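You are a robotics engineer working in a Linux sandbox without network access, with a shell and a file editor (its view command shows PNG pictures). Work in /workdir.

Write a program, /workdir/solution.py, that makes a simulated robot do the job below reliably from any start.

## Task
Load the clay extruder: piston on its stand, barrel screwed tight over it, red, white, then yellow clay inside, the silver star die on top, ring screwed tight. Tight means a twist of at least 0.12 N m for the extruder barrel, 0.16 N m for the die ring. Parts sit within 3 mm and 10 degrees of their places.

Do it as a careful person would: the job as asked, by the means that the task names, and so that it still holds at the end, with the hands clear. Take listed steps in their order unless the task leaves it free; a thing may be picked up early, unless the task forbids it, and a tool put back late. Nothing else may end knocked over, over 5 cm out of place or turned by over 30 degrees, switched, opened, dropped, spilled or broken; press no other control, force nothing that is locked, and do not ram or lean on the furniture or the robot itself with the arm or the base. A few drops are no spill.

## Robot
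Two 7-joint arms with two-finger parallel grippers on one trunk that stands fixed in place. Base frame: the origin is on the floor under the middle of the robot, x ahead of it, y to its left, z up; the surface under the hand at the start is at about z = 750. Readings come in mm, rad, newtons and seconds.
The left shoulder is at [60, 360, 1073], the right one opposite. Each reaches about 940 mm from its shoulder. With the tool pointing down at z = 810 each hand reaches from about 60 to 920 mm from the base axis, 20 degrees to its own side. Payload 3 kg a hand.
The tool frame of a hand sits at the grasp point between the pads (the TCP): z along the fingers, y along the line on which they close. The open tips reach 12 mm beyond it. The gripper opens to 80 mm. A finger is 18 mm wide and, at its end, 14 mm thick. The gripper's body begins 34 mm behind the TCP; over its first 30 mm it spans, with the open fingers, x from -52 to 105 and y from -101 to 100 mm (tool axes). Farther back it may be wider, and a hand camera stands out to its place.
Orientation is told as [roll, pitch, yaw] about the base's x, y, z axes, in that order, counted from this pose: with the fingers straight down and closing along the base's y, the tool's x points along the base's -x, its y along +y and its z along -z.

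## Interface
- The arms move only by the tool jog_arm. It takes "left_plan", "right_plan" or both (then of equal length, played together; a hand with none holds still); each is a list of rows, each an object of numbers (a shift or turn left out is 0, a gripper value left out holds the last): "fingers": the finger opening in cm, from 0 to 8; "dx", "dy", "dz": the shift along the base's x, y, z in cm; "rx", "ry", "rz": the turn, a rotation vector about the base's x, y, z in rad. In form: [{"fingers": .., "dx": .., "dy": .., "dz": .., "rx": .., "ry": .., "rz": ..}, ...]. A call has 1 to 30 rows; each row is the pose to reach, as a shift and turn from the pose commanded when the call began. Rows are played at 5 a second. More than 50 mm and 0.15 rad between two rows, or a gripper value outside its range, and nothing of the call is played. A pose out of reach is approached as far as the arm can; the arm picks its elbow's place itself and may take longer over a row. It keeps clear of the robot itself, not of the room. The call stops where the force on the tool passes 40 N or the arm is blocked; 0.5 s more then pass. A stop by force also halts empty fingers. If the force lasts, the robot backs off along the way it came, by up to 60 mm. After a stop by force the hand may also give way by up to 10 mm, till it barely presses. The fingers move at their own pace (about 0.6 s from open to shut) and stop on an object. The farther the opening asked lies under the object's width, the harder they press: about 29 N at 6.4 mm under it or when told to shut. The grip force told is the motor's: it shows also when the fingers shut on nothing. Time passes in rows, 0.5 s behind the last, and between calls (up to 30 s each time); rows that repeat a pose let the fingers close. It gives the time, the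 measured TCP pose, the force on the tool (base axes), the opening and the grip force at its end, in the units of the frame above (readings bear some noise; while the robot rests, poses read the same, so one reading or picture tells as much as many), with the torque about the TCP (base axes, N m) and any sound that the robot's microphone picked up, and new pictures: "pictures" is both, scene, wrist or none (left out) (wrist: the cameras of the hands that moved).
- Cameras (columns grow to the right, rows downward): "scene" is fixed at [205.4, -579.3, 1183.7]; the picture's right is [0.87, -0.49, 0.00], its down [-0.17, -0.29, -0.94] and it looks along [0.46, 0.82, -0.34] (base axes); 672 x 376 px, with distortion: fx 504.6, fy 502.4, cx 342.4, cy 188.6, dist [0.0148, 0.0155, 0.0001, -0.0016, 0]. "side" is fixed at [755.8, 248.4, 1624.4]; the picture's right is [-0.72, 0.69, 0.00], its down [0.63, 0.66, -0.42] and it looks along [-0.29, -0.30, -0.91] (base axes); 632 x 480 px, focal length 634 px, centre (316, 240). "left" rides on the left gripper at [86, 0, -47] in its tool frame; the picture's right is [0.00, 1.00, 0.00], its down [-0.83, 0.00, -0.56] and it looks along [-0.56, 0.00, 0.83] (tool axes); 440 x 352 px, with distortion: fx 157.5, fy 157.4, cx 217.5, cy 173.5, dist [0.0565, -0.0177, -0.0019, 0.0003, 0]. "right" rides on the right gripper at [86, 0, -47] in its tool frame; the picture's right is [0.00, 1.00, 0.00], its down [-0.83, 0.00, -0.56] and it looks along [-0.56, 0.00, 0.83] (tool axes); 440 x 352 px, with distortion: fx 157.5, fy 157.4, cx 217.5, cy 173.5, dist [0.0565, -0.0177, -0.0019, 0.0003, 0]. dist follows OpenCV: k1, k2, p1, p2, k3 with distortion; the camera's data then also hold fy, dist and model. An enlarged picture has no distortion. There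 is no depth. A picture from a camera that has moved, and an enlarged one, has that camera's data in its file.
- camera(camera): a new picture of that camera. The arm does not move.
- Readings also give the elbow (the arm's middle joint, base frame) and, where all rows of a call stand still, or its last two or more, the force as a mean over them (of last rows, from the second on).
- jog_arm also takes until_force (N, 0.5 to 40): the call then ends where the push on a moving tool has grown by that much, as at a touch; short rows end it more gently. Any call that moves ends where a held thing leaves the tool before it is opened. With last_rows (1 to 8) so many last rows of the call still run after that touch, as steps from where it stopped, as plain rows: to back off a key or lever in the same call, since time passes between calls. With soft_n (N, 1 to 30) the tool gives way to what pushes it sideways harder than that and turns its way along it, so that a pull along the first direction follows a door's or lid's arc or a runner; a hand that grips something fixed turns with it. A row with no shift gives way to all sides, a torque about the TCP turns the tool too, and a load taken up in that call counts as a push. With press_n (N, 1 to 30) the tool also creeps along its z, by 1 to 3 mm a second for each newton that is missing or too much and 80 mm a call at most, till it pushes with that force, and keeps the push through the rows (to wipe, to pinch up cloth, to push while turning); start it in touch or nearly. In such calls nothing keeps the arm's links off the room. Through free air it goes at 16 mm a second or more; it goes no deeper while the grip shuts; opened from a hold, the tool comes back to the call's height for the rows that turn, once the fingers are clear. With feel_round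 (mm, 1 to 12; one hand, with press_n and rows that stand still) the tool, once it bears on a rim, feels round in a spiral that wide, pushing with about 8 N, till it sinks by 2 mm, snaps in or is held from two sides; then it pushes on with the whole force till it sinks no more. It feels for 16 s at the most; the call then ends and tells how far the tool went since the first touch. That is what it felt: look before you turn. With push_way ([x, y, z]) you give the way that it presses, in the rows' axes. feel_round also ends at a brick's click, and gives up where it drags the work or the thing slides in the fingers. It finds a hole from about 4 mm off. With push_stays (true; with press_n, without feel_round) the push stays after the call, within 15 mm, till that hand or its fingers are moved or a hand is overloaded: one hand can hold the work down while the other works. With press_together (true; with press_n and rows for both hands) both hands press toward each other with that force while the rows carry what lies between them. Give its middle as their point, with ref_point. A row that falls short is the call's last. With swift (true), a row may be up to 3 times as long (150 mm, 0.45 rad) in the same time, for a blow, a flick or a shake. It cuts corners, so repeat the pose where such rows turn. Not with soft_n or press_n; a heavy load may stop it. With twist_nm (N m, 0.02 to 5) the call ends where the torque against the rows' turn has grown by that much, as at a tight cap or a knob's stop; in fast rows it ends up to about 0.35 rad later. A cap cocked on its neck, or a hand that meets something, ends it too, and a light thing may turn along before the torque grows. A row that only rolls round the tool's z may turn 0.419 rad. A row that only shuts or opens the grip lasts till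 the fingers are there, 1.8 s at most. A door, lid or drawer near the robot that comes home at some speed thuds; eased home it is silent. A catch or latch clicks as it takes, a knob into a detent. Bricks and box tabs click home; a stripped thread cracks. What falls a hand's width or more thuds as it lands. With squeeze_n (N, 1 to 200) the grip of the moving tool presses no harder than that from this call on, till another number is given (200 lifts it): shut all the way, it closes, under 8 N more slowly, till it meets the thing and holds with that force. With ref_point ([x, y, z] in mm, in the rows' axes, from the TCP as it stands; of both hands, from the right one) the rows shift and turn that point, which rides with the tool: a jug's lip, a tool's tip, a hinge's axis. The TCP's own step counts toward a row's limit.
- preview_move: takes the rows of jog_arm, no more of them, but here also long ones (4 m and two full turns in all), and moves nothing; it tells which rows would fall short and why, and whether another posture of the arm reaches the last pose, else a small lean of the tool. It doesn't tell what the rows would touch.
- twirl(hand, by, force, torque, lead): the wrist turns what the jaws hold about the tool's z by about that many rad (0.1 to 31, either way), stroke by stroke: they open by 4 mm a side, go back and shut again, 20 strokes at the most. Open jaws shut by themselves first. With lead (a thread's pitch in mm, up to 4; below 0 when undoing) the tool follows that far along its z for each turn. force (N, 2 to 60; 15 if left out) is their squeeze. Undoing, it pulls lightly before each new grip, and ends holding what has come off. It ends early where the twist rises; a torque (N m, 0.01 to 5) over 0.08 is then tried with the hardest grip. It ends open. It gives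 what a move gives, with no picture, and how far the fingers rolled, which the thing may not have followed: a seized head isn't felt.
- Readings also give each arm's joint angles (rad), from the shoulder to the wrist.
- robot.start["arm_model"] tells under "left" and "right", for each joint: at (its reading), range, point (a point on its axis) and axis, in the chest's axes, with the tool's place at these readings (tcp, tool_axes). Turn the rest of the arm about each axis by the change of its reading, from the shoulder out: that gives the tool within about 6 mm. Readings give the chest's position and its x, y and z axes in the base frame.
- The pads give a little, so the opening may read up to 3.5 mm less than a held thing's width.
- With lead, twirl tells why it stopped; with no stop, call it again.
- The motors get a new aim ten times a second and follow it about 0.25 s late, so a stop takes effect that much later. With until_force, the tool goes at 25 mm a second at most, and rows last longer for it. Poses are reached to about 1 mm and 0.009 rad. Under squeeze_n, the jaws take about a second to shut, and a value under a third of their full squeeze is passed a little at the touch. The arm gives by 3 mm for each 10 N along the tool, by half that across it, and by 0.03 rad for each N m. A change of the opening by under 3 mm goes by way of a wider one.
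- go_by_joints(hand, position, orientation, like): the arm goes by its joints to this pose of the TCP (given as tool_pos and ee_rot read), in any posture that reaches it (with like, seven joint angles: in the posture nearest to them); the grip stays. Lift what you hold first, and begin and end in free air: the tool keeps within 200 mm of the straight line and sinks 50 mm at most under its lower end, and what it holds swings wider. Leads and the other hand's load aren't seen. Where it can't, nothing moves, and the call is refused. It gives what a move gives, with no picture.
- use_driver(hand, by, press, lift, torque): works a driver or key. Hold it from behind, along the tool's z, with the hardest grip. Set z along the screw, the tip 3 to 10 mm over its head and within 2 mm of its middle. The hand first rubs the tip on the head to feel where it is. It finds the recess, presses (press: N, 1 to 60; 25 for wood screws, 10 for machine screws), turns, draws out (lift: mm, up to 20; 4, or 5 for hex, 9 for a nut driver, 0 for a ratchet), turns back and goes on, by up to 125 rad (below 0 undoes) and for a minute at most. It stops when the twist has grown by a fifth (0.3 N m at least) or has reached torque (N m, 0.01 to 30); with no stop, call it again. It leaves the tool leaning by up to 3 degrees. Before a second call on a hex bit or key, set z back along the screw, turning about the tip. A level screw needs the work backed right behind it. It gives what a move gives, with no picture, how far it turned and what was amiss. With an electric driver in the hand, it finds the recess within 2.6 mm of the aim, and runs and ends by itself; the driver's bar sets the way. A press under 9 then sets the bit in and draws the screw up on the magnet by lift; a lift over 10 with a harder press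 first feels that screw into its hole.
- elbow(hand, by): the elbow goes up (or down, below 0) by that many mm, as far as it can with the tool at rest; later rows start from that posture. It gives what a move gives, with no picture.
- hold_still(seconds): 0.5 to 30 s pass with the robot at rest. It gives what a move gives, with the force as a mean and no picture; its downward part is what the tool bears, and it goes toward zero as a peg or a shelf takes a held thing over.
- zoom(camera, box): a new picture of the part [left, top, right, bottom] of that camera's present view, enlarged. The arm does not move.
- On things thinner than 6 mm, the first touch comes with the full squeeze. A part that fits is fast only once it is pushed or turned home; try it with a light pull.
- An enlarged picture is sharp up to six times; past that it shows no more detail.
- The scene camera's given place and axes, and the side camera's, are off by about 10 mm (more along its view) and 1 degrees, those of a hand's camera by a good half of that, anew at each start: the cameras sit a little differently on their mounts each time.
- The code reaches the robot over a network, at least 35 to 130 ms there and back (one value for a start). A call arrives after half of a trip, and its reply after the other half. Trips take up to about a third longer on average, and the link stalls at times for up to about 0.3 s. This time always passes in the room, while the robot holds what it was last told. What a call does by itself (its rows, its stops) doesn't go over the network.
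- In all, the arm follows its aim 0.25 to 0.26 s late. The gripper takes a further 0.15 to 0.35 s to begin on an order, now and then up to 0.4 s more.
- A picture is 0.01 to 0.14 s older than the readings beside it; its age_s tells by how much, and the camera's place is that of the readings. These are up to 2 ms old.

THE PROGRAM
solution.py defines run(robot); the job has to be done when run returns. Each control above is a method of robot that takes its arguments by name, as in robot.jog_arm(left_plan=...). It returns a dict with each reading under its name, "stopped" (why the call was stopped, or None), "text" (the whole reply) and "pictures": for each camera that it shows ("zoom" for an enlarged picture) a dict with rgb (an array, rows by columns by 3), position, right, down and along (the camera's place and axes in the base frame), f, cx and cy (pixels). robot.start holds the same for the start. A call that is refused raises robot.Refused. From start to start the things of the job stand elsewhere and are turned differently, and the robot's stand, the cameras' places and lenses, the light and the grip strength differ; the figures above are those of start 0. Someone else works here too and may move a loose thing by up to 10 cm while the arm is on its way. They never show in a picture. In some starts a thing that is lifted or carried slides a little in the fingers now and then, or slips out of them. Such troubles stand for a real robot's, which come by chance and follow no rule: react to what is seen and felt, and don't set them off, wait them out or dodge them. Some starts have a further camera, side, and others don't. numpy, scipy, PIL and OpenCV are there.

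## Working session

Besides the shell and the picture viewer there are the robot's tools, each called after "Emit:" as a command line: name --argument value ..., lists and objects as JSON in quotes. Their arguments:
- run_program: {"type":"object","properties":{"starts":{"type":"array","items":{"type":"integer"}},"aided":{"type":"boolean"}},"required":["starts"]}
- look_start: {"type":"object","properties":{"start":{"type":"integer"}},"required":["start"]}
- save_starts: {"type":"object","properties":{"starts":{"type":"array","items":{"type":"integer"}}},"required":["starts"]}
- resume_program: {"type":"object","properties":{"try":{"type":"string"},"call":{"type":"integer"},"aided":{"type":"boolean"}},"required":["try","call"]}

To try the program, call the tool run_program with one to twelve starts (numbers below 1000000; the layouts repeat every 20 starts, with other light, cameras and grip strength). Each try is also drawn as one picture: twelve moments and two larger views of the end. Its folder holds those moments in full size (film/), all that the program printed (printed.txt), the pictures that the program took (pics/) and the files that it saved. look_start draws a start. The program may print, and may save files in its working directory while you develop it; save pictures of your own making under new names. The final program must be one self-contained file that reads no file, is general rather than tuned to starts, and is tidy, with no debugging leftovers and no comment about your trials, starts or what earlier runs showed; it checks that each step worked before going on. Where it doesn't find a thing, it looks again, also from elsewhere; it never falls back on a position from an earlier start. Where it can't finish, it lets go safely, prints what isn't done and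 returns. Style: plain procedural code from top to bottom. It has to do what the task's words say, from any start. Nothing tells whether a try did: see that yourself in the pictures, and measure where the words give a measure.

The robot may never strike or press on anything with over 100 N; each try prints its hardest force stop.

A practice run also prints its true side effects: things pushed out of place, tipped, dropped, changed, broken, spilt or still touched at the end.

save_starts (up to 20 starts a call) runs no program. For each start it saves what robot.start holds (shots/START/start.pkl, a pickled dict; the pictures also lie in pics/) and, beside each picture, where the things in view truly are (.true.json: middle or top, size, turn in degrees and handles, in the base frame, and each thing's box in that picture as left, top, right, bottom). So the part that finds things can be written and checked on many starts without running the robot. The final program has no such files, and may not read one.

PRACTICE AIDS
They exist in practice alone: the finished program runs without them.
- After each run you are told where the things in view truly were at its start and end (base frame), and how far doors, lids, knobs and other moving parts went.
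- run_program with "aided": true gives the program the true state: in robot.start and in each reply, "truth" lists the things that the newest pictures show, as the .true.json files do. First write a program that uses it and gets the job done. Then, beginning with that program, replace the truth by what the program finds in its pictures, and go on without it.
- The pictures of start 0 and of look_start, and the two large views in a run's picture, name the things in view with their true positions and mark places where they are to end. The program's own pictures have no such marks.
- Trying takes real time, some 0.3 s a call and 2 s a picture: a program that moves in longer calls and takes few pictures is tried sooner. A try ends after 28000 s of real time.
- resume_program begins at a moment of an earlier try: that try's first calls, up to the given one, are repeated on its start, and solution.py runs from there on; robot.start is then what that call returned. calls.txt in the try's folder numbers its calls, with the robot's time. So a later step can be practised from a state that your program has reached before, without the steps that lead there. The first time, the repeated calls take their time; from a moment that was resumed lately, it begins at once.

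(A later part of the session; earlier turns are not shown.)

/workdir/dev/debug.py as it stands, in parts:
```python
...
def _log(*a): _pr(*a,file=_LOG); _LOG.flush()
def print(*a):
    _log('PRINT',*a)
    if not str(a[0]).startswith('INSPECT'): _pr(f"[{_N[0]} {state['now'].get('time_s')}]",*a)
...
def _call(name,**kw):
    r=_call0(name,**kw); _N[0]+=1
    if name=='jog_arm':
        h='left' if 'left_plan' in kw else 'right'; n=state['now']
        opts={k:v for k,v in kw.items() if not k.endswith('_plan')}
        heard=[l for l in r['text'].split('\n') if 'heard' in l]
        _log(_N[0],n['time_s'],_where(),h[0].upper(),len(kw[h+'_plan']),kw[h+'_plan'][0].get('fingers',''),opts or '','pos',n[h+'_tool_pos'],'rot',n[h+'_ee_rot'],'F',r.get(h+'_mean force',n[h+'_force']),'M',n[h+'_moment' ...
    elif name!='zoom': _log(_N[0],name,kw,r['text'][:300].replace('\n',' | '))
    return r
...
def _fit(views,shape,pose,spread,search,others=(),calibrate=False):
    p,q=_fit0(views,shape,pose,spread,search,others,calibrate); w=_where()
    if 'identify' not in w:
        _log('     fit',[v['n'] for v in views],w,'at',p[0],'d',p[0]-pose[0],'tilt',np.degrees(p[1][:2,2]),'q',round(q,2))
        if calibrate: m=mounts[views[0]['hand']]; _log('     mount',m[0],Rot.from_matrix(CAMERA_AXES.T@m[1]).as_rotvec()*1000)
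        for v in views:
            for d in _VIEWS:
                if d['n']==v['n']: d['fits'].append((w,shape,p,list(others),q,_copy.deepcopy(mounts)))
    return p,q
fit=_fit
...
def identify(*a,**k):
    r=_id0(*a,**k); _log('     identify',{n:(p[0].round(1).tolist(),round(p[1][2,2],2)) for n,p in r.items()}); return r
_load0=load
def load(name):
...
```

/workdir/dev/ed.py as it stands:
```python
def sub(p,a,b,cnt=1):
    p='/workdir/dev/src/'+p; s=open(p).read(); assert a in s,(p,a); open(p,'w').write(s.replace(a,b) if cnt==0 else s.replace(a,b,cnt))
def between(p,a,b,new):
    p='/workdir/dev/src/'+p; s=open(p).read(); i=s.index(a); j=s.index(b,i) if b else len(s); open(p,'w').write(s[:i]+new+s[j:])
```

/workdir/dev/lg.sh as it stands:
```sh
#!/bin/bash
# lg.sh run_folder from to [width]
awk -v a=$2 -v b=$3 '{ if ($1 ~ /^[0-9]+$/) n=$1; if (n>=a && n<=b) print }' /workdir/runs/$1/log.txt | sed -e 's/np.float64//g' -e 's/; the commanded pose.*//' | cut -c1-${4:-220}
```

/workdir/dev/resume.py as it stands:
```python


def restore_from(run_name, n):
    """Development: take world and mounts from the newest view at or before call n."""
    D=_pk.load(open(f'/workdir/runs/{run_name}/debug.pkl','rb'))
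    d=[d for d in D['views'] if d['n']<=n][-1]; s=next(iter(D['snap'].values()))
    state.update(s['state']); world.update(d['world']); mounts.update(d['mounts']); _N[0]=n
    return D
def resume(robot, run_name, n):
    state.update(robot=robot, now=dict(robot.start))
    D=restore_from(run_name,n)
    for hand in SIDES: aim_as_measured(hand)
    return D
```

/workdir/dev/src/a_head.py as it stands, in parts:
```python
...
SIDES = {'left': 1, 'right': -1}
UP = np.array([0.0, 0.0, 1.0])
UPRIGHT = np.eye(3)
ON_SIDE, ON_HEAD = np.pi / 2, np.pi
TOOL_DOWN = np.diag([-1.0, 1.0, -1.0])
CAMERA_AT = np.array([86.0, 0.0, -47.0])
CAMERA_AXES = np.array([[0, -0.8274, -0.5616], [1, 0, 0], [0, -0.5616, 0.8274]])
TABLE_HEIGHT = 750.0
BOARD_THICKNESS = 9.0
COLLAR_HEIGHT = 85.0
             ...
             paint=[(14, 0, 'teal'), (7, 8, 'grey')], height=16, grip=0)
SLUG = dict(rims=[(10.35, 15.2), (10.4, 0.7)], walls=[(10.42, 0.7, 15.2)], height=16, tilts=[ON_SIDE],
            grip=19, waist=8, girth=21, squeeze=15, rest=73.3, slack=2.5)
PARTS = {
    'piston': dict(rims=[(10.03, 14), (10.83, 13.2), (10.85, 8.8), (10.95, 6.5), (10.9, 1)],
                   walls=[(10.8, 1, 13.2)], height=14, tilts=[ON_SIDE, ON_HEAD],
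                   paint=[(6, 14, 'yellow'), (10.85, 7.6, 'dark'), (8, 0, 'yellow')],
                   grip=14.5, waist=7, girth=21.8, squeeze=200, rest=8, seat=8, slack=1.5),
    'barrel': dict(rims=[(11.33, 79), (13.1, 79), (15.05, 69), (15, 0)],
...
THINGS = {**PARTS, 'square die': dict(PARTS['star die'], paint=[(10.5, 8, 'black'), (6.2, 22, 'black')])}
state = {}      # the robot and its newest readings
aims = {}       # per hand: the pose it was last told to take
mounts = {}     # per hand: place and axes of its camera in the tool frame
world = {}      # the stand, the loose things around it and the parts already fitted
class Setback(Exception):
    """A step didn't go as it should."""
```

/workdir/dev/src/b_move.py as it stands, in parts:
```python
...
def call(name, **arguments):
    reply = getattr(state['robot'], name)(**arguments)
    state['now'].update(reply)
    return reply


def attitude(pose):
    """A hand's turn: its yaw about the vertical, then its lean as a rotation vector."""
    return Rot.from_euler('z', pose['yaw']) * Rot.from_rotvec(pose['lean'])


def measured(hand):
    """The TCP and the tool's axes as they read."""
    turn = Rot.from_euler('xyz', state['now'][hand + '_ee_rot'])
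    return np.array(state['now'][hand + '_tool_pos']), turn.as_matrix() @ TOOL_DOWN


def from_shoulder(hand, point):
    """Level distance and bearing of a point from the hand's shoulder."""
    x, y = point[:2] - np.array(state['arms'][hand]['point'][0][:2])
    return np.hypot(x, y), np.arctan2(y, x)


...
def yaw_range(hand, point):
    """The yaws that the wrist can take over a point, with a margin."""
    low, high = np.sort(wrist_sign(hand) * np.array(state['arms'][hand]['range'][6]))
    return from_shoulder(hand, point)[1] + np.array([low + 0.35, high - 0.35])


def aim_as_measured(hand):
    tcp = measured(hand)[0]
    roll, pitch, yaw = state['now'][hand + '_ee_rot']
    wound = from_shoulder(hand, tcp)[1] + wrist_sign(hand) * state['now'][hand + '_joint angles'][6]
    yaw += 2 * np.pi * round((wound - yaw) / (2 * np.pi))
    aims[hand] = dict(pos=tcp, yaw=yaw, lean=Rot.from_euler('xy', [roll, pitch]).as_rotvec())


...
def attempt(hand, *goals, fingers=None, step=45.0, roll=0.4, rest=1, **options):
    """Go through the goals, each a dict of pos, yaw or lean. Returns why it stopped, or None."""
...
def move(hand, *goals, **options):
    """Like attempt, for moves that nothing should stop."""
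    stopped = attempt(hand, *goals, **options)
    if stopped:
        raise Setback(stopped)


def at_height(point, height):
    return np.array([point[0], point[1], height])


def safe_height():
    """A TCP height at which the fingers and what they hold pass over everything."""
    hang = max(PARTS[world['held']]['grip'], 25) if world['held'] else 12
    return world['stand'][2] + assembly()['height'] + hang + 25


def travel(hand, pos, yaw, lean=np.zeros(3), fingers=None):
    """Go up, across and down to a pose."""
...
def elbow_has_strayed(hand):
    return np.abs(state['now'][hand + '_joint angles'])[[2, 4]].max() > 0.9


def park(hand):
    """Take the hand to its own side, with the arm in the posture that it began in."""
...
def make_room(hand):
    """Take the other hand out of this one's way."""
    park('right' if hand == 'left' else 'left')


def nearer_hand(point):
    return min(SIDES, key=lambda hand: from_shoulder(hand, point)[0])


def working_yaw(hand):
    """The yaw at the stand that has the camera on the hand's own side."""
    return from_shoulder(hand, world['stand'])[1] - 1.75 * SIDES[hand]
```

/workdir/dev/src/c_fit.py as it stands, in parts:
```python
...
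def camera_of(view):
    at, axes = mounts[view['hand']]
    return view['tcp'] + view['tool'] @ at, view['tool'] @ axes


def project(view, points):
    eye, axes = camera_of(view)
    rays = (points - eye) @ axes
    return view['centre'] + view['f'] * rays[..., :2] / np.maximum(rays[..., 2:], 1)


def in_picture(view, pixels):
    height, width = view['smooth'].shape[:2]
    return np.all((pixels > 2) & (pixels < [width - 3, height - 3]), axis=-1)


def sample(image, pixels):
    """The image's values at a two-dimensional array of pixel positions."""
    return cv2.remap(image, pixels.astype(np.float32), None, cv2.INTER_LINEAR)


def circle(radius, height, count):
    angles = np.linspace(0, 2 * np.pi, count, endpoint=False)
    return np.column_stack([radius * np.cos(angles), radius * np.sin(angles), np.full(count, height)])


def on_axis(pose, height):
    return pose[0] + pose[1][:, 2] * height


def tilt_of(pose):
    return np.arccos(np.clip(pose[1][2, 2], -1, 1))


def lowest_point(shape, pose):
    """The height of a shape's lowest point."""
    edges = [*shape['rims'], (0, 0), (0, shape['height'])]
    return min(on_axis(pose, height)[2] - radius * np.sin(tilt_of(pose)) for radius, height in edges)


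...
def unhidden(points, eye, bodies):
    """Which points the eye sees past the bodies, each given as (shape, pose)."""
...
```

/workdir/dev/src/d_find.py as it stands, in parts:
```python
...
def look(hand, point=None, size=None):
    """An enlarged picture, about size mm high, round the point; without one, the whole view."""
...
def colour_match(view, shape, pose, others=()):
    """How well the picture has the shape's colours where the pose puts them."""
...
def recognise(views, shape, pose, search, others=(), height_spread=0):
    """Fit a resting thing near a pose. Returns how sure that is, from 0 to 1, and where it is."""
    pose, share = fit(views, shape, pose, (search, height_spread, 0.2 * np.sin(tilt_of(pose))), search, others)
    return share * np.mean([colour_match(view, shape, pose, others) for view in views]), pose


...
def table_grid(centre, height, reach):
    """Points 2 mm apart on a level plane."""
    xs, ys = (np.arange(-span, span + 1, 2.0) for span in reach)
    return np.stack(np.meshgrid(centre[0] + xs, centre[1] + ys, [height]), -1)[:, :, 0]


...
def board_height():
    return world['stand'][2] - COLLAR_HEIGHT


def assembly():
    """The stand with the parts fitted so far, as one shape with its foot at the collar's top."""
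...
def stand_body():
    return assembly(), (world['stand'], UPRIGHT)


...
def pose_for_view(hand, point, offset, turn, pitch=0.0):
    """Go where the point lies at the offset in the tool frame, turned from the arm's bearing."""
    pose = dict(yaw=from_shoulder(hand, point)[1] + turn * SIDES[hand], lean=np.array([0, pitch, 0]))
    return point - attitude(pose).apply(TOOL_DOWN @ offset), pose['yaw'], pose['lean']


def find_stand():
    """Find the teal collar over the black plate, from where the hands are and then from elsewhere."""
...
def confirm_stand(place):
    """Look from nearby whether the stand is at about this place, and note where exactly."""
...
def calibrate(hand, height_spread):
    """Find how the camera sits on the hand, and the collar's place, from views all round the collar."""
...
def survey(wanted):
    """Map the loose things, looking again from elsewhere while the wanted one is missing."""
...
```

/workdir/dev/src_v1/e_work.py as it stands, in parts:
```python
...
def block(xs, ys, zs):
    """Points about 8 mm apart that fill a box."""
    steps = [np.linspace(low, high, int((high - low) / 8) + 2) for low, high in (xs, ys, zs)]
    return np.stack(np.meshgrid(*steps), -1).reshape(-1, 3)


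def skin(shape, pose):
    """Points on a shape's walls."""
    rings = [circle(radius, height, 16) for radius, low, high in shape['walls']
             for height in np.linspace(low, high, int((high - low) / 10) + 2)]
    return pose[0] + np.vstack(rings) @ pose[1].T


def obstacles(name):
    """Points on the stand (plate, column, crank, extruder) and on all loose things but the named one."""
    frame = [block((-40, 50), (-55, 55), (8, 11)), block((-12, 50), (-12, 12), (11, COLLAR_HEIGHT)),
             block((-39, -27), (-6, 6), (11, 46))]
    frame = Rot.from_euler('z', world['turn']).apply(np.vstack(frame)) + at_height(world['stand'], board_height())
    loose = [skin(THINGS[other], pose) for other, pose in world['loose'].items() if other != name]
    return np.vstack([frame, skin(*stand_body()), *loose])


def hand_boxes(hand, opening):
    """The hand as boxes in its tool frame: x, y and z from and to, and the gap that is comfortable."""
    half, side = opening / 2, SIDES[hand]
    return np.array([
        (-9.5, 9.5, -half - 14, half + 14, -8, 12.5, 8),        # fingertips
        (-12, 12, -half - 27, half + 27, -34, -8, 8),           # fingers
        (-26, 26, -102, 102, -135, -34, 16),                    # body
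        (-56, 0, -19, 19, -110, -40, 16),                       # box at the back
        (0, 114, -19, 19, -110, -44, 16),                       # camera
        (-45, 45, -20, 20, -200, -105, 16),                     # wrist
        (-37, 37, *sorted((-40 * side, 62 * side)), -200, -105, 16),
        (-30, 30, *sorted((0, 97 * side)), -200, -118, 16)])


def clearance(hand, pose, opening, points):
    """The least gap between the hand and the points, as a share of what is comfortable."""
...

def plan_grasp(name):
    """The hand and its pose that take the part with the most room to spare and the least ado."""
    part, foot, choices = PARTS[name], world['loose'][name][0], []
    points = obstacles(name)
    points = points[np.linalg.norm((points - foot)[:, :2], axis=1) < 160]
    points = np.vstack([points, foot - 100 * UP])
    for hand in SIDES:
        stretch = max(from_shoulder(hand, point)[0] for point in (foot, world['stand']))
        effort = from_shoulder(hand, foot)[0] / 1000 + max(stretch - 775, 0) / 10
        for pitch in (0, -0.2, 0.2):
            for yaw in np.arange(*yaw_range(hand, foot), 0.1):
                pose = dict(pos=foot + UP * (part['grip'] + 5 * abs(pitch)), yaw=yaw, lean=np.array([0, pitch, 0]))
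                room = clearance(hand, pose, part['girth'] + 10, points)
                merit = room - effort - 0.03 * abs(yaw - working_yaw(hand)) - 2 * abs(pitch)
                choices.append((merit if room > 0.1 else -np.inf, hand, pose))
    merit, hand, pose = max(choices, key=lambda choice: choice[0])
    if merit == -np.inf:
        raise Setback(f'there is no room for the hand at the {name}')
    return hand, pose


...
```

```bash
cd /workdir/dev; cat > /tmp/e2.py <<'E'
import sys; sys.path.insert(0,'/workdir/dev')
from ed import *
sub('a_head.py',"rims=[(10.35, 15.2), (10.4, 0.7)], walls=[(10.42, 0.7, 15.2)]","rims=[(10.35, 15.2), (10.4, 1.1)], walls=[(10.42, 1.1, 15.2)]")
between('e_work.py','def obstacles(','def hand_boxes','''def obstacles(name):
    """Points on the stand (plate, column, crank, extruder) and on all loose things but the named one."""
    frame = [block((-40, 50), (-55, 55), (8, 11)), block((-12, 50), (-12, 12), (11, COLLAR_HEIGHT)),
             block((-39, -27), (-6, 6), (11, 46))]
    frame = Rot.from_euler('z', world['turn']).apply(np.vstack(frame)) + at_height(world['stand'], board_height())
    loose = [skin(THINGS[other], pose) for other, pose in world['loose'].items() if other != name]
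    return np.vstack([frame, skin(*stand_body()), *loose])


def surroundings(name, spot):
    """The obstacles near a spot, and a layer for whatever lies behind and beside the parts' area."""
    low, high = world['area']
    layer = table_grid(spot, board_height() + 16, (160, 160))[::8, ::8].reshape(-1, 3)
    outside = (layer[:, 0] > high[0] + 40) | (layer[:, 1] < low[1] - 60) | (layer[:, 1] > high[1] + 60)
    points = np.vstack([obstacles(name), layer[outside & (np.linalg.norm(layer - spot, axis=1) > 60)]])
    return np.vstack([points[np.linalg.norm((points - spot)[:, :2], axis=1) < 200], spot - 100 * UP])


''')
between('e_work.py','def plan_grasp(',None,'''def hand_drop(hand, pitch):
    """How far under the TCP the hand's lowest corner is when it leans by this pitch."""
    boxes = hand_boxes(hand, 0)
    return (np.max(-boxes[:, :2] * np.sin(pitch), 1) + boxes[:, 5] * np.cos(pitch)).max()


def is_upright(pose):
    return tilt_of(pose) < 0.2


def girth(part, pose):
    return part['girth'] if is_upright(pose) else 2 * max(radius for radius, _ in part['rims'])


def righting_pitch(part, axis):
    """The pitch that stands a held part up, given its axis in the tool frame."""
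    pitch = np.arctan2(axis[0], -axis[2])
    if ON_HEAD not in part['tilts']:
        return (pitch + 0.9) % np.pi - 0.9
    return (pitch + 2.4) % (2 * np.pi) - 2.4


def grasp_pose(hand, part, pose, yaw, pitch):
    """The hand's pose that has the part between the pads, with the hand clear of the ground."""
    grasp = dict(yaw=yaw, lean=np.array([0, pitch, 0]))
    if is_upright(pose):
        return dict(grasp, pos=on_axis(pose, part['grip'] + 5 * abs(pitch)))
    tool = attitude(grasp).as_matrix() @ TOOL_DOWN
    point = on_axis(pose, part['waist']) + 3 * tool[:, 0]
    ground = lowest_point(part, pose)
    if np.linalg.norm((point - world['stand'])[:2]) < 20:
        ground = world['stand'][2] + assembly()['height']
    height = max(point[2], ground + hand_drop(hand, pitch) + 2, pose[0][2] - 18)
    return dict(grasp, pos=point + tool[:, 2] * (height - point[2]) / tool[2, 2])


def grasp_turns(hand, pose):
    """The yaws and pitches at which the fingers close across a part's axis."""
    low, high = yaw_range(hand, pose[0])
    yaws = np.arange(low, high, 0.1)
    if np.sin(tilt_of(pose)) > 0.2:
        yaws = np.arctan2(pose[1][1, 2], pose[1][0, 2]) + np.pi * np.arange(-2, 3)
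    pitches = (0, -0.2, 0.2) if is_upright(pose) else (-0.42, -0.2, 0, 0.3, 0.6)
    return [(yaw, pitch) for pitch in pitches for yaw in yaws if low <= yaw <= high]


def plan_grasp(name):
    """The hand and its pose that take the part with the most room to spare and the least ado."""
    part, pose, choices = PARTS[name], world['loose'][name], []
    points = surroundings(name, on_axis(pose, part['waist']))
    for hand in SIDES:
        for yaw, pitch in grasp_turns(hand, pose):
            grasp = grasp_pose(hand, part, pose, yaw, pitch)
            tool = attitude(grasp).as_matrix() @ TOOL_DOWN
            stretch = max(from_shoulder(hand, point)[0] for point in (grasp['pos'] - 250 * tool[:, 2], world['stand']))
            effort = from_shoulder(hand, pose[0])[0] / 1000 + max(stretch - 775, 0) / 10
            effort += 0.03 * abs(yaw - working_yaw(hand))
            effort += (2 if is_upright(pose) else 1) * abs(righting_pitch(part, pose[1][:, 2] @ tool))
            room = clearance(hand, grasp, girth(part, pose) + 10, points)
            if room > 0.1:
                choices.append((room - effort, hand, grasp))
    if not choices:
        raise Setback(f'there is no room for the hand at the {name}')
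    return max(choices, key=lambda choice: choice[0])[1:]


def check_neighbours(hand, name):
    """From above the part: the things around it must still be where they were seen."""
    spot = world['loose'][name][0]
    view = look(hand, spot, 220)
    bodies = {other: (THINGS[other], pose) for other, pose in world['loose'].items()}
    for other, (shape, pose) in bodies.items():
        around = [stand_body()] + [body for key, body in bodies.items() if key != other]
        rim = on_axis(pose, shape['height']) + circle(15, 0, 8)
        in_sight = in_picture(view, project(view, rim)).all() and unhidden(rim, camera_of(view)[0], around).all()
        if other != name and in_sight and np.linalg.norm(pose[0] - spot) < 120:
            if recognise([view], shape, pose, 3, around)[0] < 0.15:
                raise Setback(f'the {other} has been moved')


def look_at(hand, part, pose):
    return look(hand, on_axis(pose, part['height'] / 2), max(1.25 * part['height'], 2 * part['girth'], 48))


def still_as_planned(views, name):
    """Measure the part afresh, and tell it from its look-alikes. Returns whether the plan still fits."""
    loose, before = world['loose'], world['loose'][name]
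    spot = at_height(on_axis(before, PARTS[name]['height'] / 2), lowest_point(PARTS[name], before))
    score, pose = examine(views, PARTS[name], spot, [stand_body()])
    for other in loose:
        if other != name and THINGS[other]['paint'][0][2] == PARTS[name]['paint'][0][2] and score < 0.55:
            if recognise(views, THINGS[other], (spot, UPRIGHT), 6)[0] > 0.6:
                loose[name], loose[other] = loose[other], before
                return False
    if score < 0.45:
        raise Setback(f'the {name} is not where it was seen')
    loose[name] = pose
    return np.linalg.norm(pose[0] - before[0]) < 10 and pose[1][:, 2] @ before[1][:, 2] > np.cos(0.15)


def approach(name):
    """Bring a hand close over the part. Returns the hand and the yaw and pitch to take it with."""
    part = PARTS[name]
    for _ in range(4):
        hand, grasp = plan_grasp(name)
        pose = world['loose'][name]
        make_room(hand)
        if elbow_has_strayed(hand):
            park(hand)
        high = max(safe_height(), board_height() + 150, grasp['pos'][2] + 60)
        travel(hand, at_height(grasp['pos'], high), grasp['yaw'], grasp['lean'], fingers=girth(part, pose) + 10)
        check_neighbours(hand, name)
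        views = [look_at(hand, part, pose)]
        if still_as_planned(views, name):
            top = max(pose[0][2], on_axis(pose, part['height'])[2], grasp['pos'][2] - 3)
            move(hand, dict(pos=at_height(grasp['pos'], top + 28)))
            if still_as_planned(views + [look_at(hand, part, world['loose'][name])], name):
                return hand, grasp['yaw'], grasp['lean'][1]
    raise Setback(f'the views of the {name} do not agree')


def check_holding(hand, width):
    opening = state['now'][hand + '_width']
    if not width - 4.5 < opening < width + 1.5:
        raise Setback(f'the fingers are {opening} mm apart')


def in_tool_frame(hand, pose):
    tcp, tool = measured(hand)
    return (pose[0] - tcp) @ tool, tool.T @ pose[1]


def in_base_frame(hand, pose):
    tcp, tool = measured(hand)
    return tcp + tool @ pose[0], tool @ pose[1]


def pick(name):
    """Take hold of the part. Returns the hand."""
    hand, yaw, pitch = approach(name)
    part, pose = PARTS[name], world['loose'][name]
    gap = lowest_point(part, pose) - board_height()
    if abs(gap) < 2.5:
        pose = pose[0] - UP * gap, pose[1]
    pos = grasp_pose(hand, part, pose, yaw, pitch)['pos']
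    move(hand, dict(pos=at_height(pos, aims[hand]['pos'][2] - 8)), dict(pos=pos), step=5, until_force=6)
    move(hand, fingers=0, rest=2, squeeze_n=part['squeeze'])
    check_holding(hand, girth(part, pose))
    pose, share = fit([look_at(hand, part, pose)], part, pose, (3, 0, 0.1 * np.sin(tilt_of(pose))), 2)
    if share < (0.4 if is_upright(pose) else 0.2):
        raise Setback(f'the {name} does not sit well between the fingers')
    world['held'], world['hold'], world['loose'][name] = name, in_tool_frame(hand, pose), pose
    return hand


def let_go(hand):
    world['held'] = None
    move(hand, fingers=min(state['now'][hand + '_width'] + 11, 80), rest=2)


def set_down(hand):
    """Put the held part on a free spot, as near to upright as the hand can lean; it tips the rest of the way."""
    name = world['held']
    part, (foot, axes) = PARTS[name], world['hold']
    for pitch in np.linspace(np.clip(righting_pitch(part, axes[:, 2]), -0.4, 1.3), 0, 50):
        tool = Rot.from_euler('y', pitch).as_matrix() @ TOOL_DOWN
        hang, drop = -lowest_point(part, (tool @ foot, tool @ axes)), hand_drop(hand, pitch)
        if drop < hang + 1:
            break
    height = board_height() + max(hang + 0.5, drop + 3)
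    low, high = world['area']
    points, choices = obstacles(name), []
    for spot in table_grid((low + high) / 2, height, (high - low) / 2 - 10)[::8, ::8].reshape(-1, 3):
        space = np.linalg.norm((points - spot)[:, :2], axis=1).min()
        distance, bearing = from_shoulder(hand, spot)
        for turn in np.arange(2.1, 3.2, 0.25) if space > 35 else ():
            pose = dict(pos=spot, yaw=bearing - turn * SIDES[hand], lean=np.array([0, pitch, 0]))
            room = clearance(hand, pose, state['now'][hand + '_width'] + 11, points)
            if room > 0.3:
                choices.append((room + min(space, 100) / 100 + 0.2 * turn - distance / 500, pose))
    if not choices:
        raise Setback(f'there is no room to put the {name} down')
    pose = max(choices, key=lambda choice: choice[0])[1]
    travel(hand, pose['pos'] + 15 * UP, pose['yaw'], pose['lean'])
    attempt(hand, dict(pos=pose['pos']), step=3, until_force=4)
    let_go(hand)
    move(hand, dict(pos=at_height(pose['pos'], safe_height())), rest=0)


# ---------------------------------------------------------------- putting in place

def check_hold(hand, others=()):
    """Look at the held part and note how far it has slid between the fingers. Returns its foot."""
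    part = PARTS[world['held']]
    check_holding(hand, part['girth'])
    pose = in_base_frame(hand, world['hold'])
    view = look_at(hand, part, pose)
    share = fit([view], part, pose, (0.15, 0.15, 0), 0, others)[1]
    slid, slid_share = fit([view], part, pose, (0.15, 5, 0), 8, others)
    if slid_share > share + 0.08:
        pose, share = slid, slid_share
        world['hold'] = in_tool_frame(hand, pose)
    if share < 0.3:
        raise Setback(f"the {world['held']} has turned between the fingers")
    return pose[0]


def holding_upright(foot, yaw):
    """The hand's pose that has the held part upright with its foot at this point."""
    axis = TOOL_DOWN @ world['hold'][1][:, 2]
    pose = dict(yaw=yaw, lean=np.cross(axis, UP) / np.sinc(np.arccos(min(axis[2], 1)) / np.pi))
    return dict(pose, pos=foot - attitude(pose).apply(TOOL_DOWN @ world['hold'][0]))


def locate_stand(hand):
    """Measure the stand's axis by its top, past the part that hangs over it."""
    shape, pose = stand_body()
    held = [(PARTS[world['held']], in_base_frame(hand, world['hold']))]
    view = look(hand, pose[0] + UP * (shape['height'] - 12), 60)
    pose, share = fit([view], shape, pose, (5, 0, 0), 8, held)
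    if share < 0.45:
        raise Setback('the stand is not where it was seen')
    world['stand'] = pose[0]


def centre_over_stand(hand, height, yaw):
    """Bring the held part's foot onto the stand's axis at this height over the collar."""
    for nudge in range(4):
        foot = world['stand'] + UP * (height + 1.5 * (nudge % 2))
        move(hand, holding_upright(foot, yaw), step=10)
        miss = (in_base_frame(hand, world['hold'])[0] - foot) * [1, 1, 0]
        if np.linalg.norm(miss) < 0.55:
            return
        aims[hand]['pos'] = aims[hand]['pos'] + 0.6 * miss


def insert(hand, name):
    """Lower the held part onto or into the extruder; where it catches on a rim, look and aim again."""
    part, yaw, top = PARTS[name], working_yaw(hand), assembly()['height']
    travel(hand, **holding_upright(world['stand'] + UP * (top + 20), yaw))
    for trial in range(4):
        check_hold(hand)
        locate_stand(hand)
        centre_over_stand(hand, top + 2, yaw)
        way = in_base_frame(hand, world['hold'])[0][2] - world['stand'][2] - part['rest']
        stopped = attempt(hand, dict(pos=aims[hand]['pos'] - UP * way), step=1.0, until_force=4)
        check_holding(hand, part['girth'])
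        entered = in_base_frame(hand, world['hold'])[0][2] - world['stand'][2] < top - 1.2
        if 'clay' not in name or stopped and (entered or trial > 1):
            attempt(hand, rest=8, press_n=5)
        foot = check_hold(hand, [stand_body()])
        if foot[2] - world['stand'][2] < part['rest'] + part['slack']:
            world['stand'][:2] = foot[:2]
            return
        move(hand, dict(pos=aims[hand]['pos'] + UP * (world['stand'][2] + top + 20 - foot[2])), step=10)
    raise Setback(f'the {name} does not go in')


def turn_until(hand, yaw, roll, torque):
    """Turn the held part clockwise, pushing so that the stand stays put. Returns whether the torque stopped it."""
    stopped = attempt(hand, dict(yaw=yaw), roll=roll, rest=0, press_n=10, twist_nm=torque)
    if stopped and 'torque' not in stopped:
        raise Setback(stopped)
    return bool(stopped)


def screw(hand, name):
    """Run the part down its thread in quick strokes; once it is snug, tighten it slowly."""
    part = PARTS[name]
    low, high = yaw_range(hand, world['stand'])
    centre = world['stand'] + UP * (part['seat'] + part['turning_grip'])
    if np.linalg.norm(aims[hand]['pos'] - centre) > 20:
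        travel(hand, centre + 40 * UP, high, fingers=part['girth'] + 10)
    snug, margin = False, 0.14
    for _ in range(12):
        move(hand, dict(pos=centre, lean=np.zeros(3)), dict(yaw=high), step=10)
        move(hand, fingers=0, squeeze_n=200)
        check_holding(hand, part['girth'])
        if not snug:
            snug = turn_until(hand, low, 0.3, 0.08)
        elif turn_until(hand, high - 1.15, 0.04, part['twist'] + margin):
            let_go(hand)
            return
        else:
            snug, margin = False, 0.06
        let_go(hand)
    raise Setback(f'the {name} does not come tight')


def look_at_top(hand, name):
    """Two pictures of the extruder's top: from the side, and from straight above."""
    part, views = PARTS[name], []
    top = world['stand'] + UP * max(assembly()['height'], part['seat'] + part['height'])
    make_room(hand)
    for offset in ((0, 0, 42), (86, 0, 42)):
        travel(hand, *pose_for_view(hand, top, offset, -1.75), fingers=60)
        views.append(look(hand, top - UP * 5, 64))
    return views


def height_over_seat(views, name):
    """How high over its seat the part stands, upright on the stand's axis; None if it doesn't."""
    part = PARTS[name]
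    seat = world['stand'] + UP * part['seat']
    if 'clay' in name:
        pose, share = fit(views[1:], part, (seat, UPRIGHT), (2, 3, 0), 3)
        middle = project(views[1], on_axis(pose, part['height']) + circle(4, 0, 24))
        red, green, blue = np.median(sample(views[1]['smooth'], middle[None])[0], 0)
        inside = np.linalg.norm(np.subtract((red - green, green - blue), part['hue'])) < 0.3
        return 0.0 if inside and share > 0.5 and abs(pose[0][2] - seat[2]) < 7 else None
    pose, share = fit(views, part, (seat, UPRIGHT), (2, 4, 0.1), 7)
    if share * colour_match(views[1], part, pose) < 0.4 or tilt_of(pose) > 0.08:
        return None
    return pose[0][2] - seat[2] if np.linalg.norm((pose[0] - seat)[:2]) < 5 else None


def confirm_seated(hand, name):
    views = look_at_top(hand, name)
    height = height_over_seat(views, name)
    if height is None or abs(height) > 1.8:
        raise Setback(f'the {name} is not on its seat')
    world['fitted'].append(name)
    world['stand'] = fit(views, *stand_body(), (3, 0, 0), 4)[0][0]


# ---------------------------------------------------------------- the job

def empty_hands():
    """Put down what is carried, and let go of anything else."""
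    for hand in SIDES:
        aim_as_measured(hand)
        if state['now'][hand + '_finger_force'] > 2:
            carrying = world['held'] and state['now'][hand + '_width'] > 5
            set_down(hand) if carrying else let_go(hand)
    world['held'] = None


def take_stock(name):
    """Find out afresh where the part is. Returns whether it already rests in its place on the stand."""
    part = PARTS[name]
    empty_hands()
    views = look_at_top(nearer_hand(world['stand']), name)
    height = height_over_seat(views, name)
    if height is not None and -1.8 < height < max(part['rest'] - part['seat'], 0) + 1.8 and 'clay' not in name or height == 0:
        return True
    score, pose = examine(views, part, world['stand'] + UP * (assembly()['height'] - 4))
    if score > 0.5:
        world['loose'][name] = pose
        return False
    if not confirm_stand(world['stand']):
        find_stand()
    survey(name)
    return False


def load(name):
    """Fit one part, trying again after setbacks; a part that has fallen over is first stood up."""
    for trial in range(10):
        try:
            hand = nearer_hand(world['stand'])
            if not (trial and take_stock(name)):
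                if name not in world['loose']:
                    survey(name)
                hand = pick(name)
                if not is_upright(world['loose'][name]):
                    set_down(hand)
                    continue
                insert(hand, name)
                let_go(hand)
            world['loose'].pop(name, None)
            if 'twist' in PARTS[name]:
                screw(hand, name)
            confirm_seated(hand, name)
            return
        except Setback as reason:
            print(f'Setback with the {name}: {reason}')
    raise Setback(f'the {name} could not be fitted')


def begin(robot):
    state.update(robot=robot, now=dict(robot.start), arms=robot.start['arm_model'], lenses=robot.start['pictures'])
    state['wrist_sign'] = {hand: state['arms'][hand]['axis'][6][2] for hand in SIDES}
    world.update(stand=np.array([0, 0, TABLE_HEIGHT + BOARD_THICKNESS + COLLAR_HEIGHT]),
                 loose={}, fitted=[], held=None)
    for hand in SIDES:
        mounts[hand] = CAMERA_AT, CAMERA_AXES
        aim_as_measured(hand)


def prepare():
    find_stand()
    first, second = sorted(SIDES, key=lambda hand: abs(aims[hand]['pos'][1]))
    calibrate(first, 10)
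    calibrate(second, 0)


def withdraw():
    """Leave nothing in the hands and take them clear."""
    for _ in range(3):
        try:
            empty_hands()
            for hand in SIDES:
                park(hand)
            return
        except Setback as reason:
            print(f'Setback while withdrawing: {reason}')


def run(robot):
    begin(robot)
    try:
        prepare()
        for name in PARTS:
            load(name)
        print('The extruder is loaded.')
    except Setback as reason:
        missing = ', '.join(name for name in PARTS if name not in world['fitted'])
        print(f'Not done: {missing} ({reason}).')
    withdraw()
''')
sub('b_move.py','''    reply = getattr(state['robot'], name)(**arguments)
''','''    try:
        reply = getattr(state['robot'], name)(**arguments)
    except state['robot'].Refused as refusal:
        raise Setback(f'{name} was refused: {refusal}')
''')
E
python3 /tmp/e2.py
python3 - <<'E'
s=open('/workdir/dev/debug.py').read()
s=s.replace("'j7',n[h+'_joint angles'][6],","'j',np.round(n[h+'_joint angles'],1).tolist(),")
s=s.replace("heard=[l for l in r['text'].split('\\n') if 'heard' in l]","heard=[l[:160] for l in r['text'].split('\\n') if 'heard' in l or 'out of reach' in l]")
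s=s.replace("if 'identify' not in w:","if 'identify' not in w and 'sight' not in w and 'examine' not in w:")
s=s.replace("_load0=load","""_ex0=examine
def examine(views,shape,spot,others=()):
    q,p=_ex0(views,shape,spot,others); _log('     examine',[v['n'] for v in views],'at',p[0],'axis',p[1][:,2],'q',round(q,2))
    for d in _VIEWS:
        if d['n'] in [v['n'] for v in views]: d['fits'].append(('examine',shape,p,list(others),q,_copy.deepcopy(mounts)))
    return q,p
_hs0=height_over_seat
def height_over_seat(views,name):
    r=_hs0(views,name); _log('     SEAT',name,r); return r
_load0=load""")
s=s.replace("round(p[1][2,2],2))","round(float(p[1][2,2]),2))")
open('/workdir/dev/debug.py','w').write(s)
E
cat > x.py <<'E'
def _run0(robot):
    resume(robot,'017_start7',176)
    world['held']=None; world['area']=(np.array([619.,-148]),np.array([742.,191]))
    load('ring'); withdraw()
E
./build.sh "resume.py x.py"
```

```text
1192 ../solution.py
```

Emit:
resume_program --try "017_start7" --call 176 --aided true

```text
start 7: the program ran to its end; ended at 384 s after 63 calls; force stops 0; side effects: ex ring is still touched; picture: runs/019_start7/film.png
truly, at the start (base frame, mm): piston middle [678.0, 191.0, 766.0], turned -101.0 degrees; clay slug middle [625.0, -22.0, 767.0], turned 25.0 degrees; clay slug middle [742.0, -72.0, 767.0], turned -111.0 degrees; clay slug middle [696.0, -142.0, 767.0], turned 35.0 degrees; star die middle [628.0, 66.0, 770.0], turned 162.0 degrees; extruder barrel middle [660.0, -82.0, 798.0], turned 36.0 degrees; die ring middle [619.0, 188.0, 766.0], turned 25.0 degrees; notebook middle [615.0, 385.0, 756.0], turned 7.0 degrees; square die middle [635.0, -148.0, 770.0], turned -90.0 degrees; clay work board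 middle [670.0, 20.0, 754.0], turned -90.0 degrees; extruder stand middle [705.0, 20.0, 809.0], turned -90.0 degrees; scale power key middle [781.0, -324.0, 772.0], slid to -0.0 (shut 0.0, open 2.0)
truly, at the end (base frame, mm): piston middle [701.0, 21.0, 859.0], turned -106.0 degrees; clay slug middle [700.0, 20.0, 874.0], turned 121.0 degrees; clay slug middle [700.0, 21.0, 890.0], turned -100.0 degrees; clay slug middle [701.0, 20.0, 906.0], turned 34.0 degrees; star die middle [701.0, 21.0, 928.0], turned 67.0 degrees; extruder barrel middle [701.0, 21.0, 884.0], turned 46.0 degrees; die ring middle [637.0, 166.0, 845.0], turned -103.0 degrees; extruder stand middle [706.0, 21.0, 809.0], turned -90.0 degrees; clay work board middle [670.0, 20.0, 754.0], turned -90.0 degrees; notebook middle [615.0, 385.0, 756.0], turned 7.0 degrees; microfibre cloth middle [865.0, 218.0, 761.0], its own corners [[789.0, 301.0, 753.0], [785.0, 291.0, 759.0], [773.0, 286.0, 762.0], [795.0, 302.0, 770.0]], 27% lying open; square die middle [635.0, -148.0, 770.0], turned -90.0 degrees; unbaked clay toadstool middle [850.0, 400.0, 782.0], turned -70.0 degrees; baking tile middle [850.0, 400.0, 753.0], turned -87.0 degrees; top pedestal drawer middle [723.0, 220.0, 503.0], slid to 0.0 (shut 0.0, open 455.0); scale tare key middle [778.0, -418.0, 772.0], slid to -0.0 (shut 0.0, open 2.0)
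truly, parts that move: scale power key slides from 0 (shut) to 2 (open) mm: -0 at the start, -0 to -0 on the way, -0 at the end; scale tare key slides from 0 (shut) to 2 (open) mm: -0 at the start, -0 to -0 on the way, -0 at the end; top pedestal drawer slides from 0 (shut) to 455 (open) mm: 0 at the start, 0 to 0 on the way, 0 at the end
[179 263.6] Setback with the ring: the ring is not where it was seen
[205 308.0] Setback with the ring: the views of the ring do not agree
[232 364.4] Setback with the ring: the arm fell short
[233 367.3] Setback with the ring: the arm fell short
[234 370.1] Setback with the ring: the arm fell short
[235 372.8] Setback with the ring: the arm fell short
[236 375.7] Setback with the ring: the arm fell short
[237 378.4] Setback with the ring: the arm fell short
[238 381.0] Setback with the ring: the arm fell short
[239 383.7] Setback with the ring: the arm fell short
Traceback (most recent call last):
  File "solution.py", line 1172, in run
    try: _run0(robot)
         ~~~~~^^^^^^^
  File "solution.py", line 1192, in _run0
    load('ring'); withdraw()
    ~~~~^^^^^^^^
  File "solution.py", line 1169, in load
    _log('======',name,'call',_N[0],'wall',round(_time.time()-_T0)); return _load0(name)
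                                                                            ~~~~~~^^^^^^
  File "solution.py", line 1067, in load
    raise Setback(f'the {name} could not be fitted')
<run_path>.Setback: the ring could not be fitted
```

```bash
cd /workdir; dev/lg.sh 019_start7 177 234 270 | grep -v "survey_views\|<park" | sed -E 's/ F \[[^]]*\] M \[[^]]*\]//'
```

```text
177 263.6 travel<approach<pick L 3 4.54  pos [619.7, 187.7, 975.1] rot [-0.002, 0.003, -2.196] w 45.0 0.0 j [0.2, 0.2, 0.1, 2.0, -0.0, 0.9, -1.9] 
     examine [179] at [616.86 200.03 756.09] axis [ 0. -0.  1.] q 0.0
PRINT Setback with the ring: the ring is not where it was seen
180 267.6 travel<look_at_top<take_stock L 8 6.0  pos [700.7, 22.1, 980.3] rot [0.002, -0.005, -2.239] w 60.2 0.1 j [0.3, 0.6, 0.2, 1.4, -0.1, 1.1, -1.7] 
182 269.0 travel<look_at_top<take_stock L 4 6.0  pos [647.0, -47.5, 980.5] rot [0.003, -0.005, -2.239] w 60.2 0.0 j [0.4, 0.6, 0.2, 1.4, -0.1, 1.1, -1.6] 
     fit [181, 183] height_over_seat<height_over_seat<take_stock at [703.27  16.16 911.02] d [ 2.01 -4.97 -3.55] tilt [-2.22  9.92] q 0.24
     SEAT ring None
     examine [181, 183] at [707.81  19.34 925.74] axis [ 0. -0.  1.] q 0.0
184 272.5 travel<confirm_stand<take_stock L 4   pos [664.7, -26.2, 1038.3] rot [0.002, -0.005, -2.239] w 60.2 0.1 j [0.4, 0.6, 0.2, 1.3, -0.1, 1.2, -1.6] 
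     fit [185] confirm_stand<take_stock<_run0 at [700.74  21.12 843.32] d [-0.51 -0.01 -0.25] tilt [0. 0.] q 0.85
     identify {'ring': ([687.5, 142.7, 758.6], 1.0), 'square die': ([752.0, 27.0, 758.6], 1.0)}
194 290.3 travel<approach<pick L 18 4.54  pos [689.5, 143.1, 976.0] rot [0.0, -0.009, -2.231] w 45.1 0.0 j [0.5, 0.5, -0.2, 1.7, 0.1, 1.0, -2.0] 
     examine [196] at [685.95 142.81 772.12] axis [ 0.  0. -1.] q 0.59
197 296.6 travel<approach<pick L 17 4.55  pos [679.6, 148.6, 976.8] rot [0.003, -0.424, -0.632] w 45.1 0.0 j [0.6, 0.3, -0.3, 2.1, 0.5, 0.4, -0.7] 
     examine [199] at [686.43 142.77 761.37] axis [ 0. -0.  1.] q 0.61
200 302.2 travel<approach<pick L 17 4.54  pos [686.2, 142.9, 975.9] rot [-0.002, -0.001, -2.234] w 45.1 0.0 j [0.5, 0.4, -0.2, 1.7, 0.1, 1.0, -2.0] 
     examine [202] at [685.86 142.75 772.08] axis [ 0.  0. -1.] q 0.55
203 308.0 travel<approach<pick L 17 4.55  pos [679.3, 147.5, 975.9] rot [0.004, -0.424, -0.634] w 45.1 0.0 j [0.6, 0.3, -0.3, 2.1, 0.5, 0.4, -0.7] 
     examine [205] at [686.64 142.79 761.15] axis [ 0. -0.  1.] q 0.61
PRINT Setback with the ring: the views of the ring do not agree
206 313.4 travel<look_at_top<take_stock L 17 6.0  pos [700.7, 21.6, 980.6] rot [-0.006, 0.0, -2.236] w 59.9 0.1 j [0.6, 0.6, -0.1, 1.4, 0.1, 1.1, -1.8] 
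208 314.8 travel<look_at_top<take_stock L 4 6.0  pos [649.4, -47.2, 982.4] rot [-0.004, 0.0, -2.236] w 59.9 0.1 j [0.7, 0.6, -0.1, 1.4, 0.1, 1.1, -1.7] 
     fit [207, 209] height_over_seat<height_over_seat<take_stock at [702.74  18.5  909.67] d [ 2.   -2.62 -4.9 ] tilt [0.22 1.89] q 0.19
     SEAT ring None
     examine [207, 209] at [709.22  18.8  925.86] axis [ 0. -0.  1.] q 0.0
210 318.4 travel<confirm_stand<take_stock L 4   pos [665.1, -25.9, 1040.0] rot [-0.004, 0.0, -2.236] w 59.9 0.1 j [0.6, 0.6, -0.1, 1.3, 0.1, 1.2, -1.7] 
     fit [211] confirm_stand<take_stock<_run0 at [700.82  20.9  842.74] d [ 0.08 -0.23 -0.84] tilt [0. 0.] q 0.83
     identify {'ring': ([687.8, 143.0, 758.6], 1.0), 'square die': ([635.1, -148.0, 758.6], 1.0)}
220 336.4 travel<approach<pick L 18 4.54  pos [686.5, 142.6, 975.6] rot [-0.003, -0.005, -2.231] w 45.0 0.2 j [0.8, 0.5, -0.5, 1.7, 0.3, 1.0, -2.1] 
     examine [222] at [685.38 142.67 772.13] axis [ 0.  0. -1.] q 0.55
223 342.6 travel<approach<pick L 17 4.55  pos [678.7, 147.3, 975.8] rot [-0.007, -0.419, -0.629] w 45.0 0.1 j [1.0, 0.4, -0.6, 2.0, 0.7, 0.5, -0.8] 
     examine [225] at [686.16 143.01 773.25] axis [ 0. -0. -1.] q 0.64
226 345.8 approach<pick<_run0 L 7   pos [679.5, 146.8, 800.4] rot [-0.002, -0.421, -0.632] w 45.0 0.1 j [0.7, 0.7, -0.3, 1.9, 1.2, 0.3, -1.3] 
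     examine [225, 227] at [686.21 142.9  773.02] axis [-0. -0. -1.] q 0.62
228 350.4 pick<_run0 L 7  {'until_force': 6} pos [678.8, 147.5, 775.8] rot [-0.002, -0.422, -0.632] w 45.0 0.1 j [0.7, 0.8, -0.3, 1.9, 1.3, 0.3, -1.3] 
229 351.8 pick<_run0 L 2 0.0 {'squeeze_n': 200} pos [678.8, 147.5, 775.7] rot [-0.004, -0.421, -0.632] w 35.2 23.4 j [0.7, 0.8, -0.3, 1.9, 1.3, 0.3, -1.3] 
     fit [230] pick<_run0 at [688.18 141.05 772.57] d [ 1.97 -1.85  0.  ] tilt [ 0. -0.] q 0.55
231 358.9 travel<set_down<_run0 L 30   pos [638.3, 162.6, 988.2] rot [-0.005, 0.775, -2.885] w 34.9 23.0 j [1.3, 0.3, -1.0, 2.3, -1.1, 0.2, -1.5] 
232 364.4 travel<set_down<_run0 L 14   pos [629.4, 164.4, 852.8] rot [0.005, 1.061, 2.859] w 35.2 23.1 j [-1.0, 1.2, 1.2, 2.3, -2.9, 0.8, -1.3]  left hand out of reach, approached as far as the arm can: row 10 (row 10: joint 5 at 
PRINT Setback with the ring: the arm fell short
233 367.3 travel<set_down<empty_hands L 13   pos [629.9, 167.9, 851.1] rot [-0.005, 1.059, 2.85] w 35.2 23.6 j [-1.0, 1.2, 1.2, 2.3, -2.9, 0.8, -1.3]  left hand out of reach, approached as far as the arm can: row 9 (row 9: join
PRINT Setback with the ring: the arm fell short
234 370.1 travel<set_down<empty_hands L 13   pos [627.7, 165.7, 849.8] rot [-0.005, 1.054, 2.852] w 35.2 23.2 j [-1.0, 1.2, 1.2, 2.3, -2.9, 0.8, -1.3]  left hand out of reach, approached as far as the arm can: row 9 (row 9: join
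PRINT Setback with the ring: the arm fell short
```

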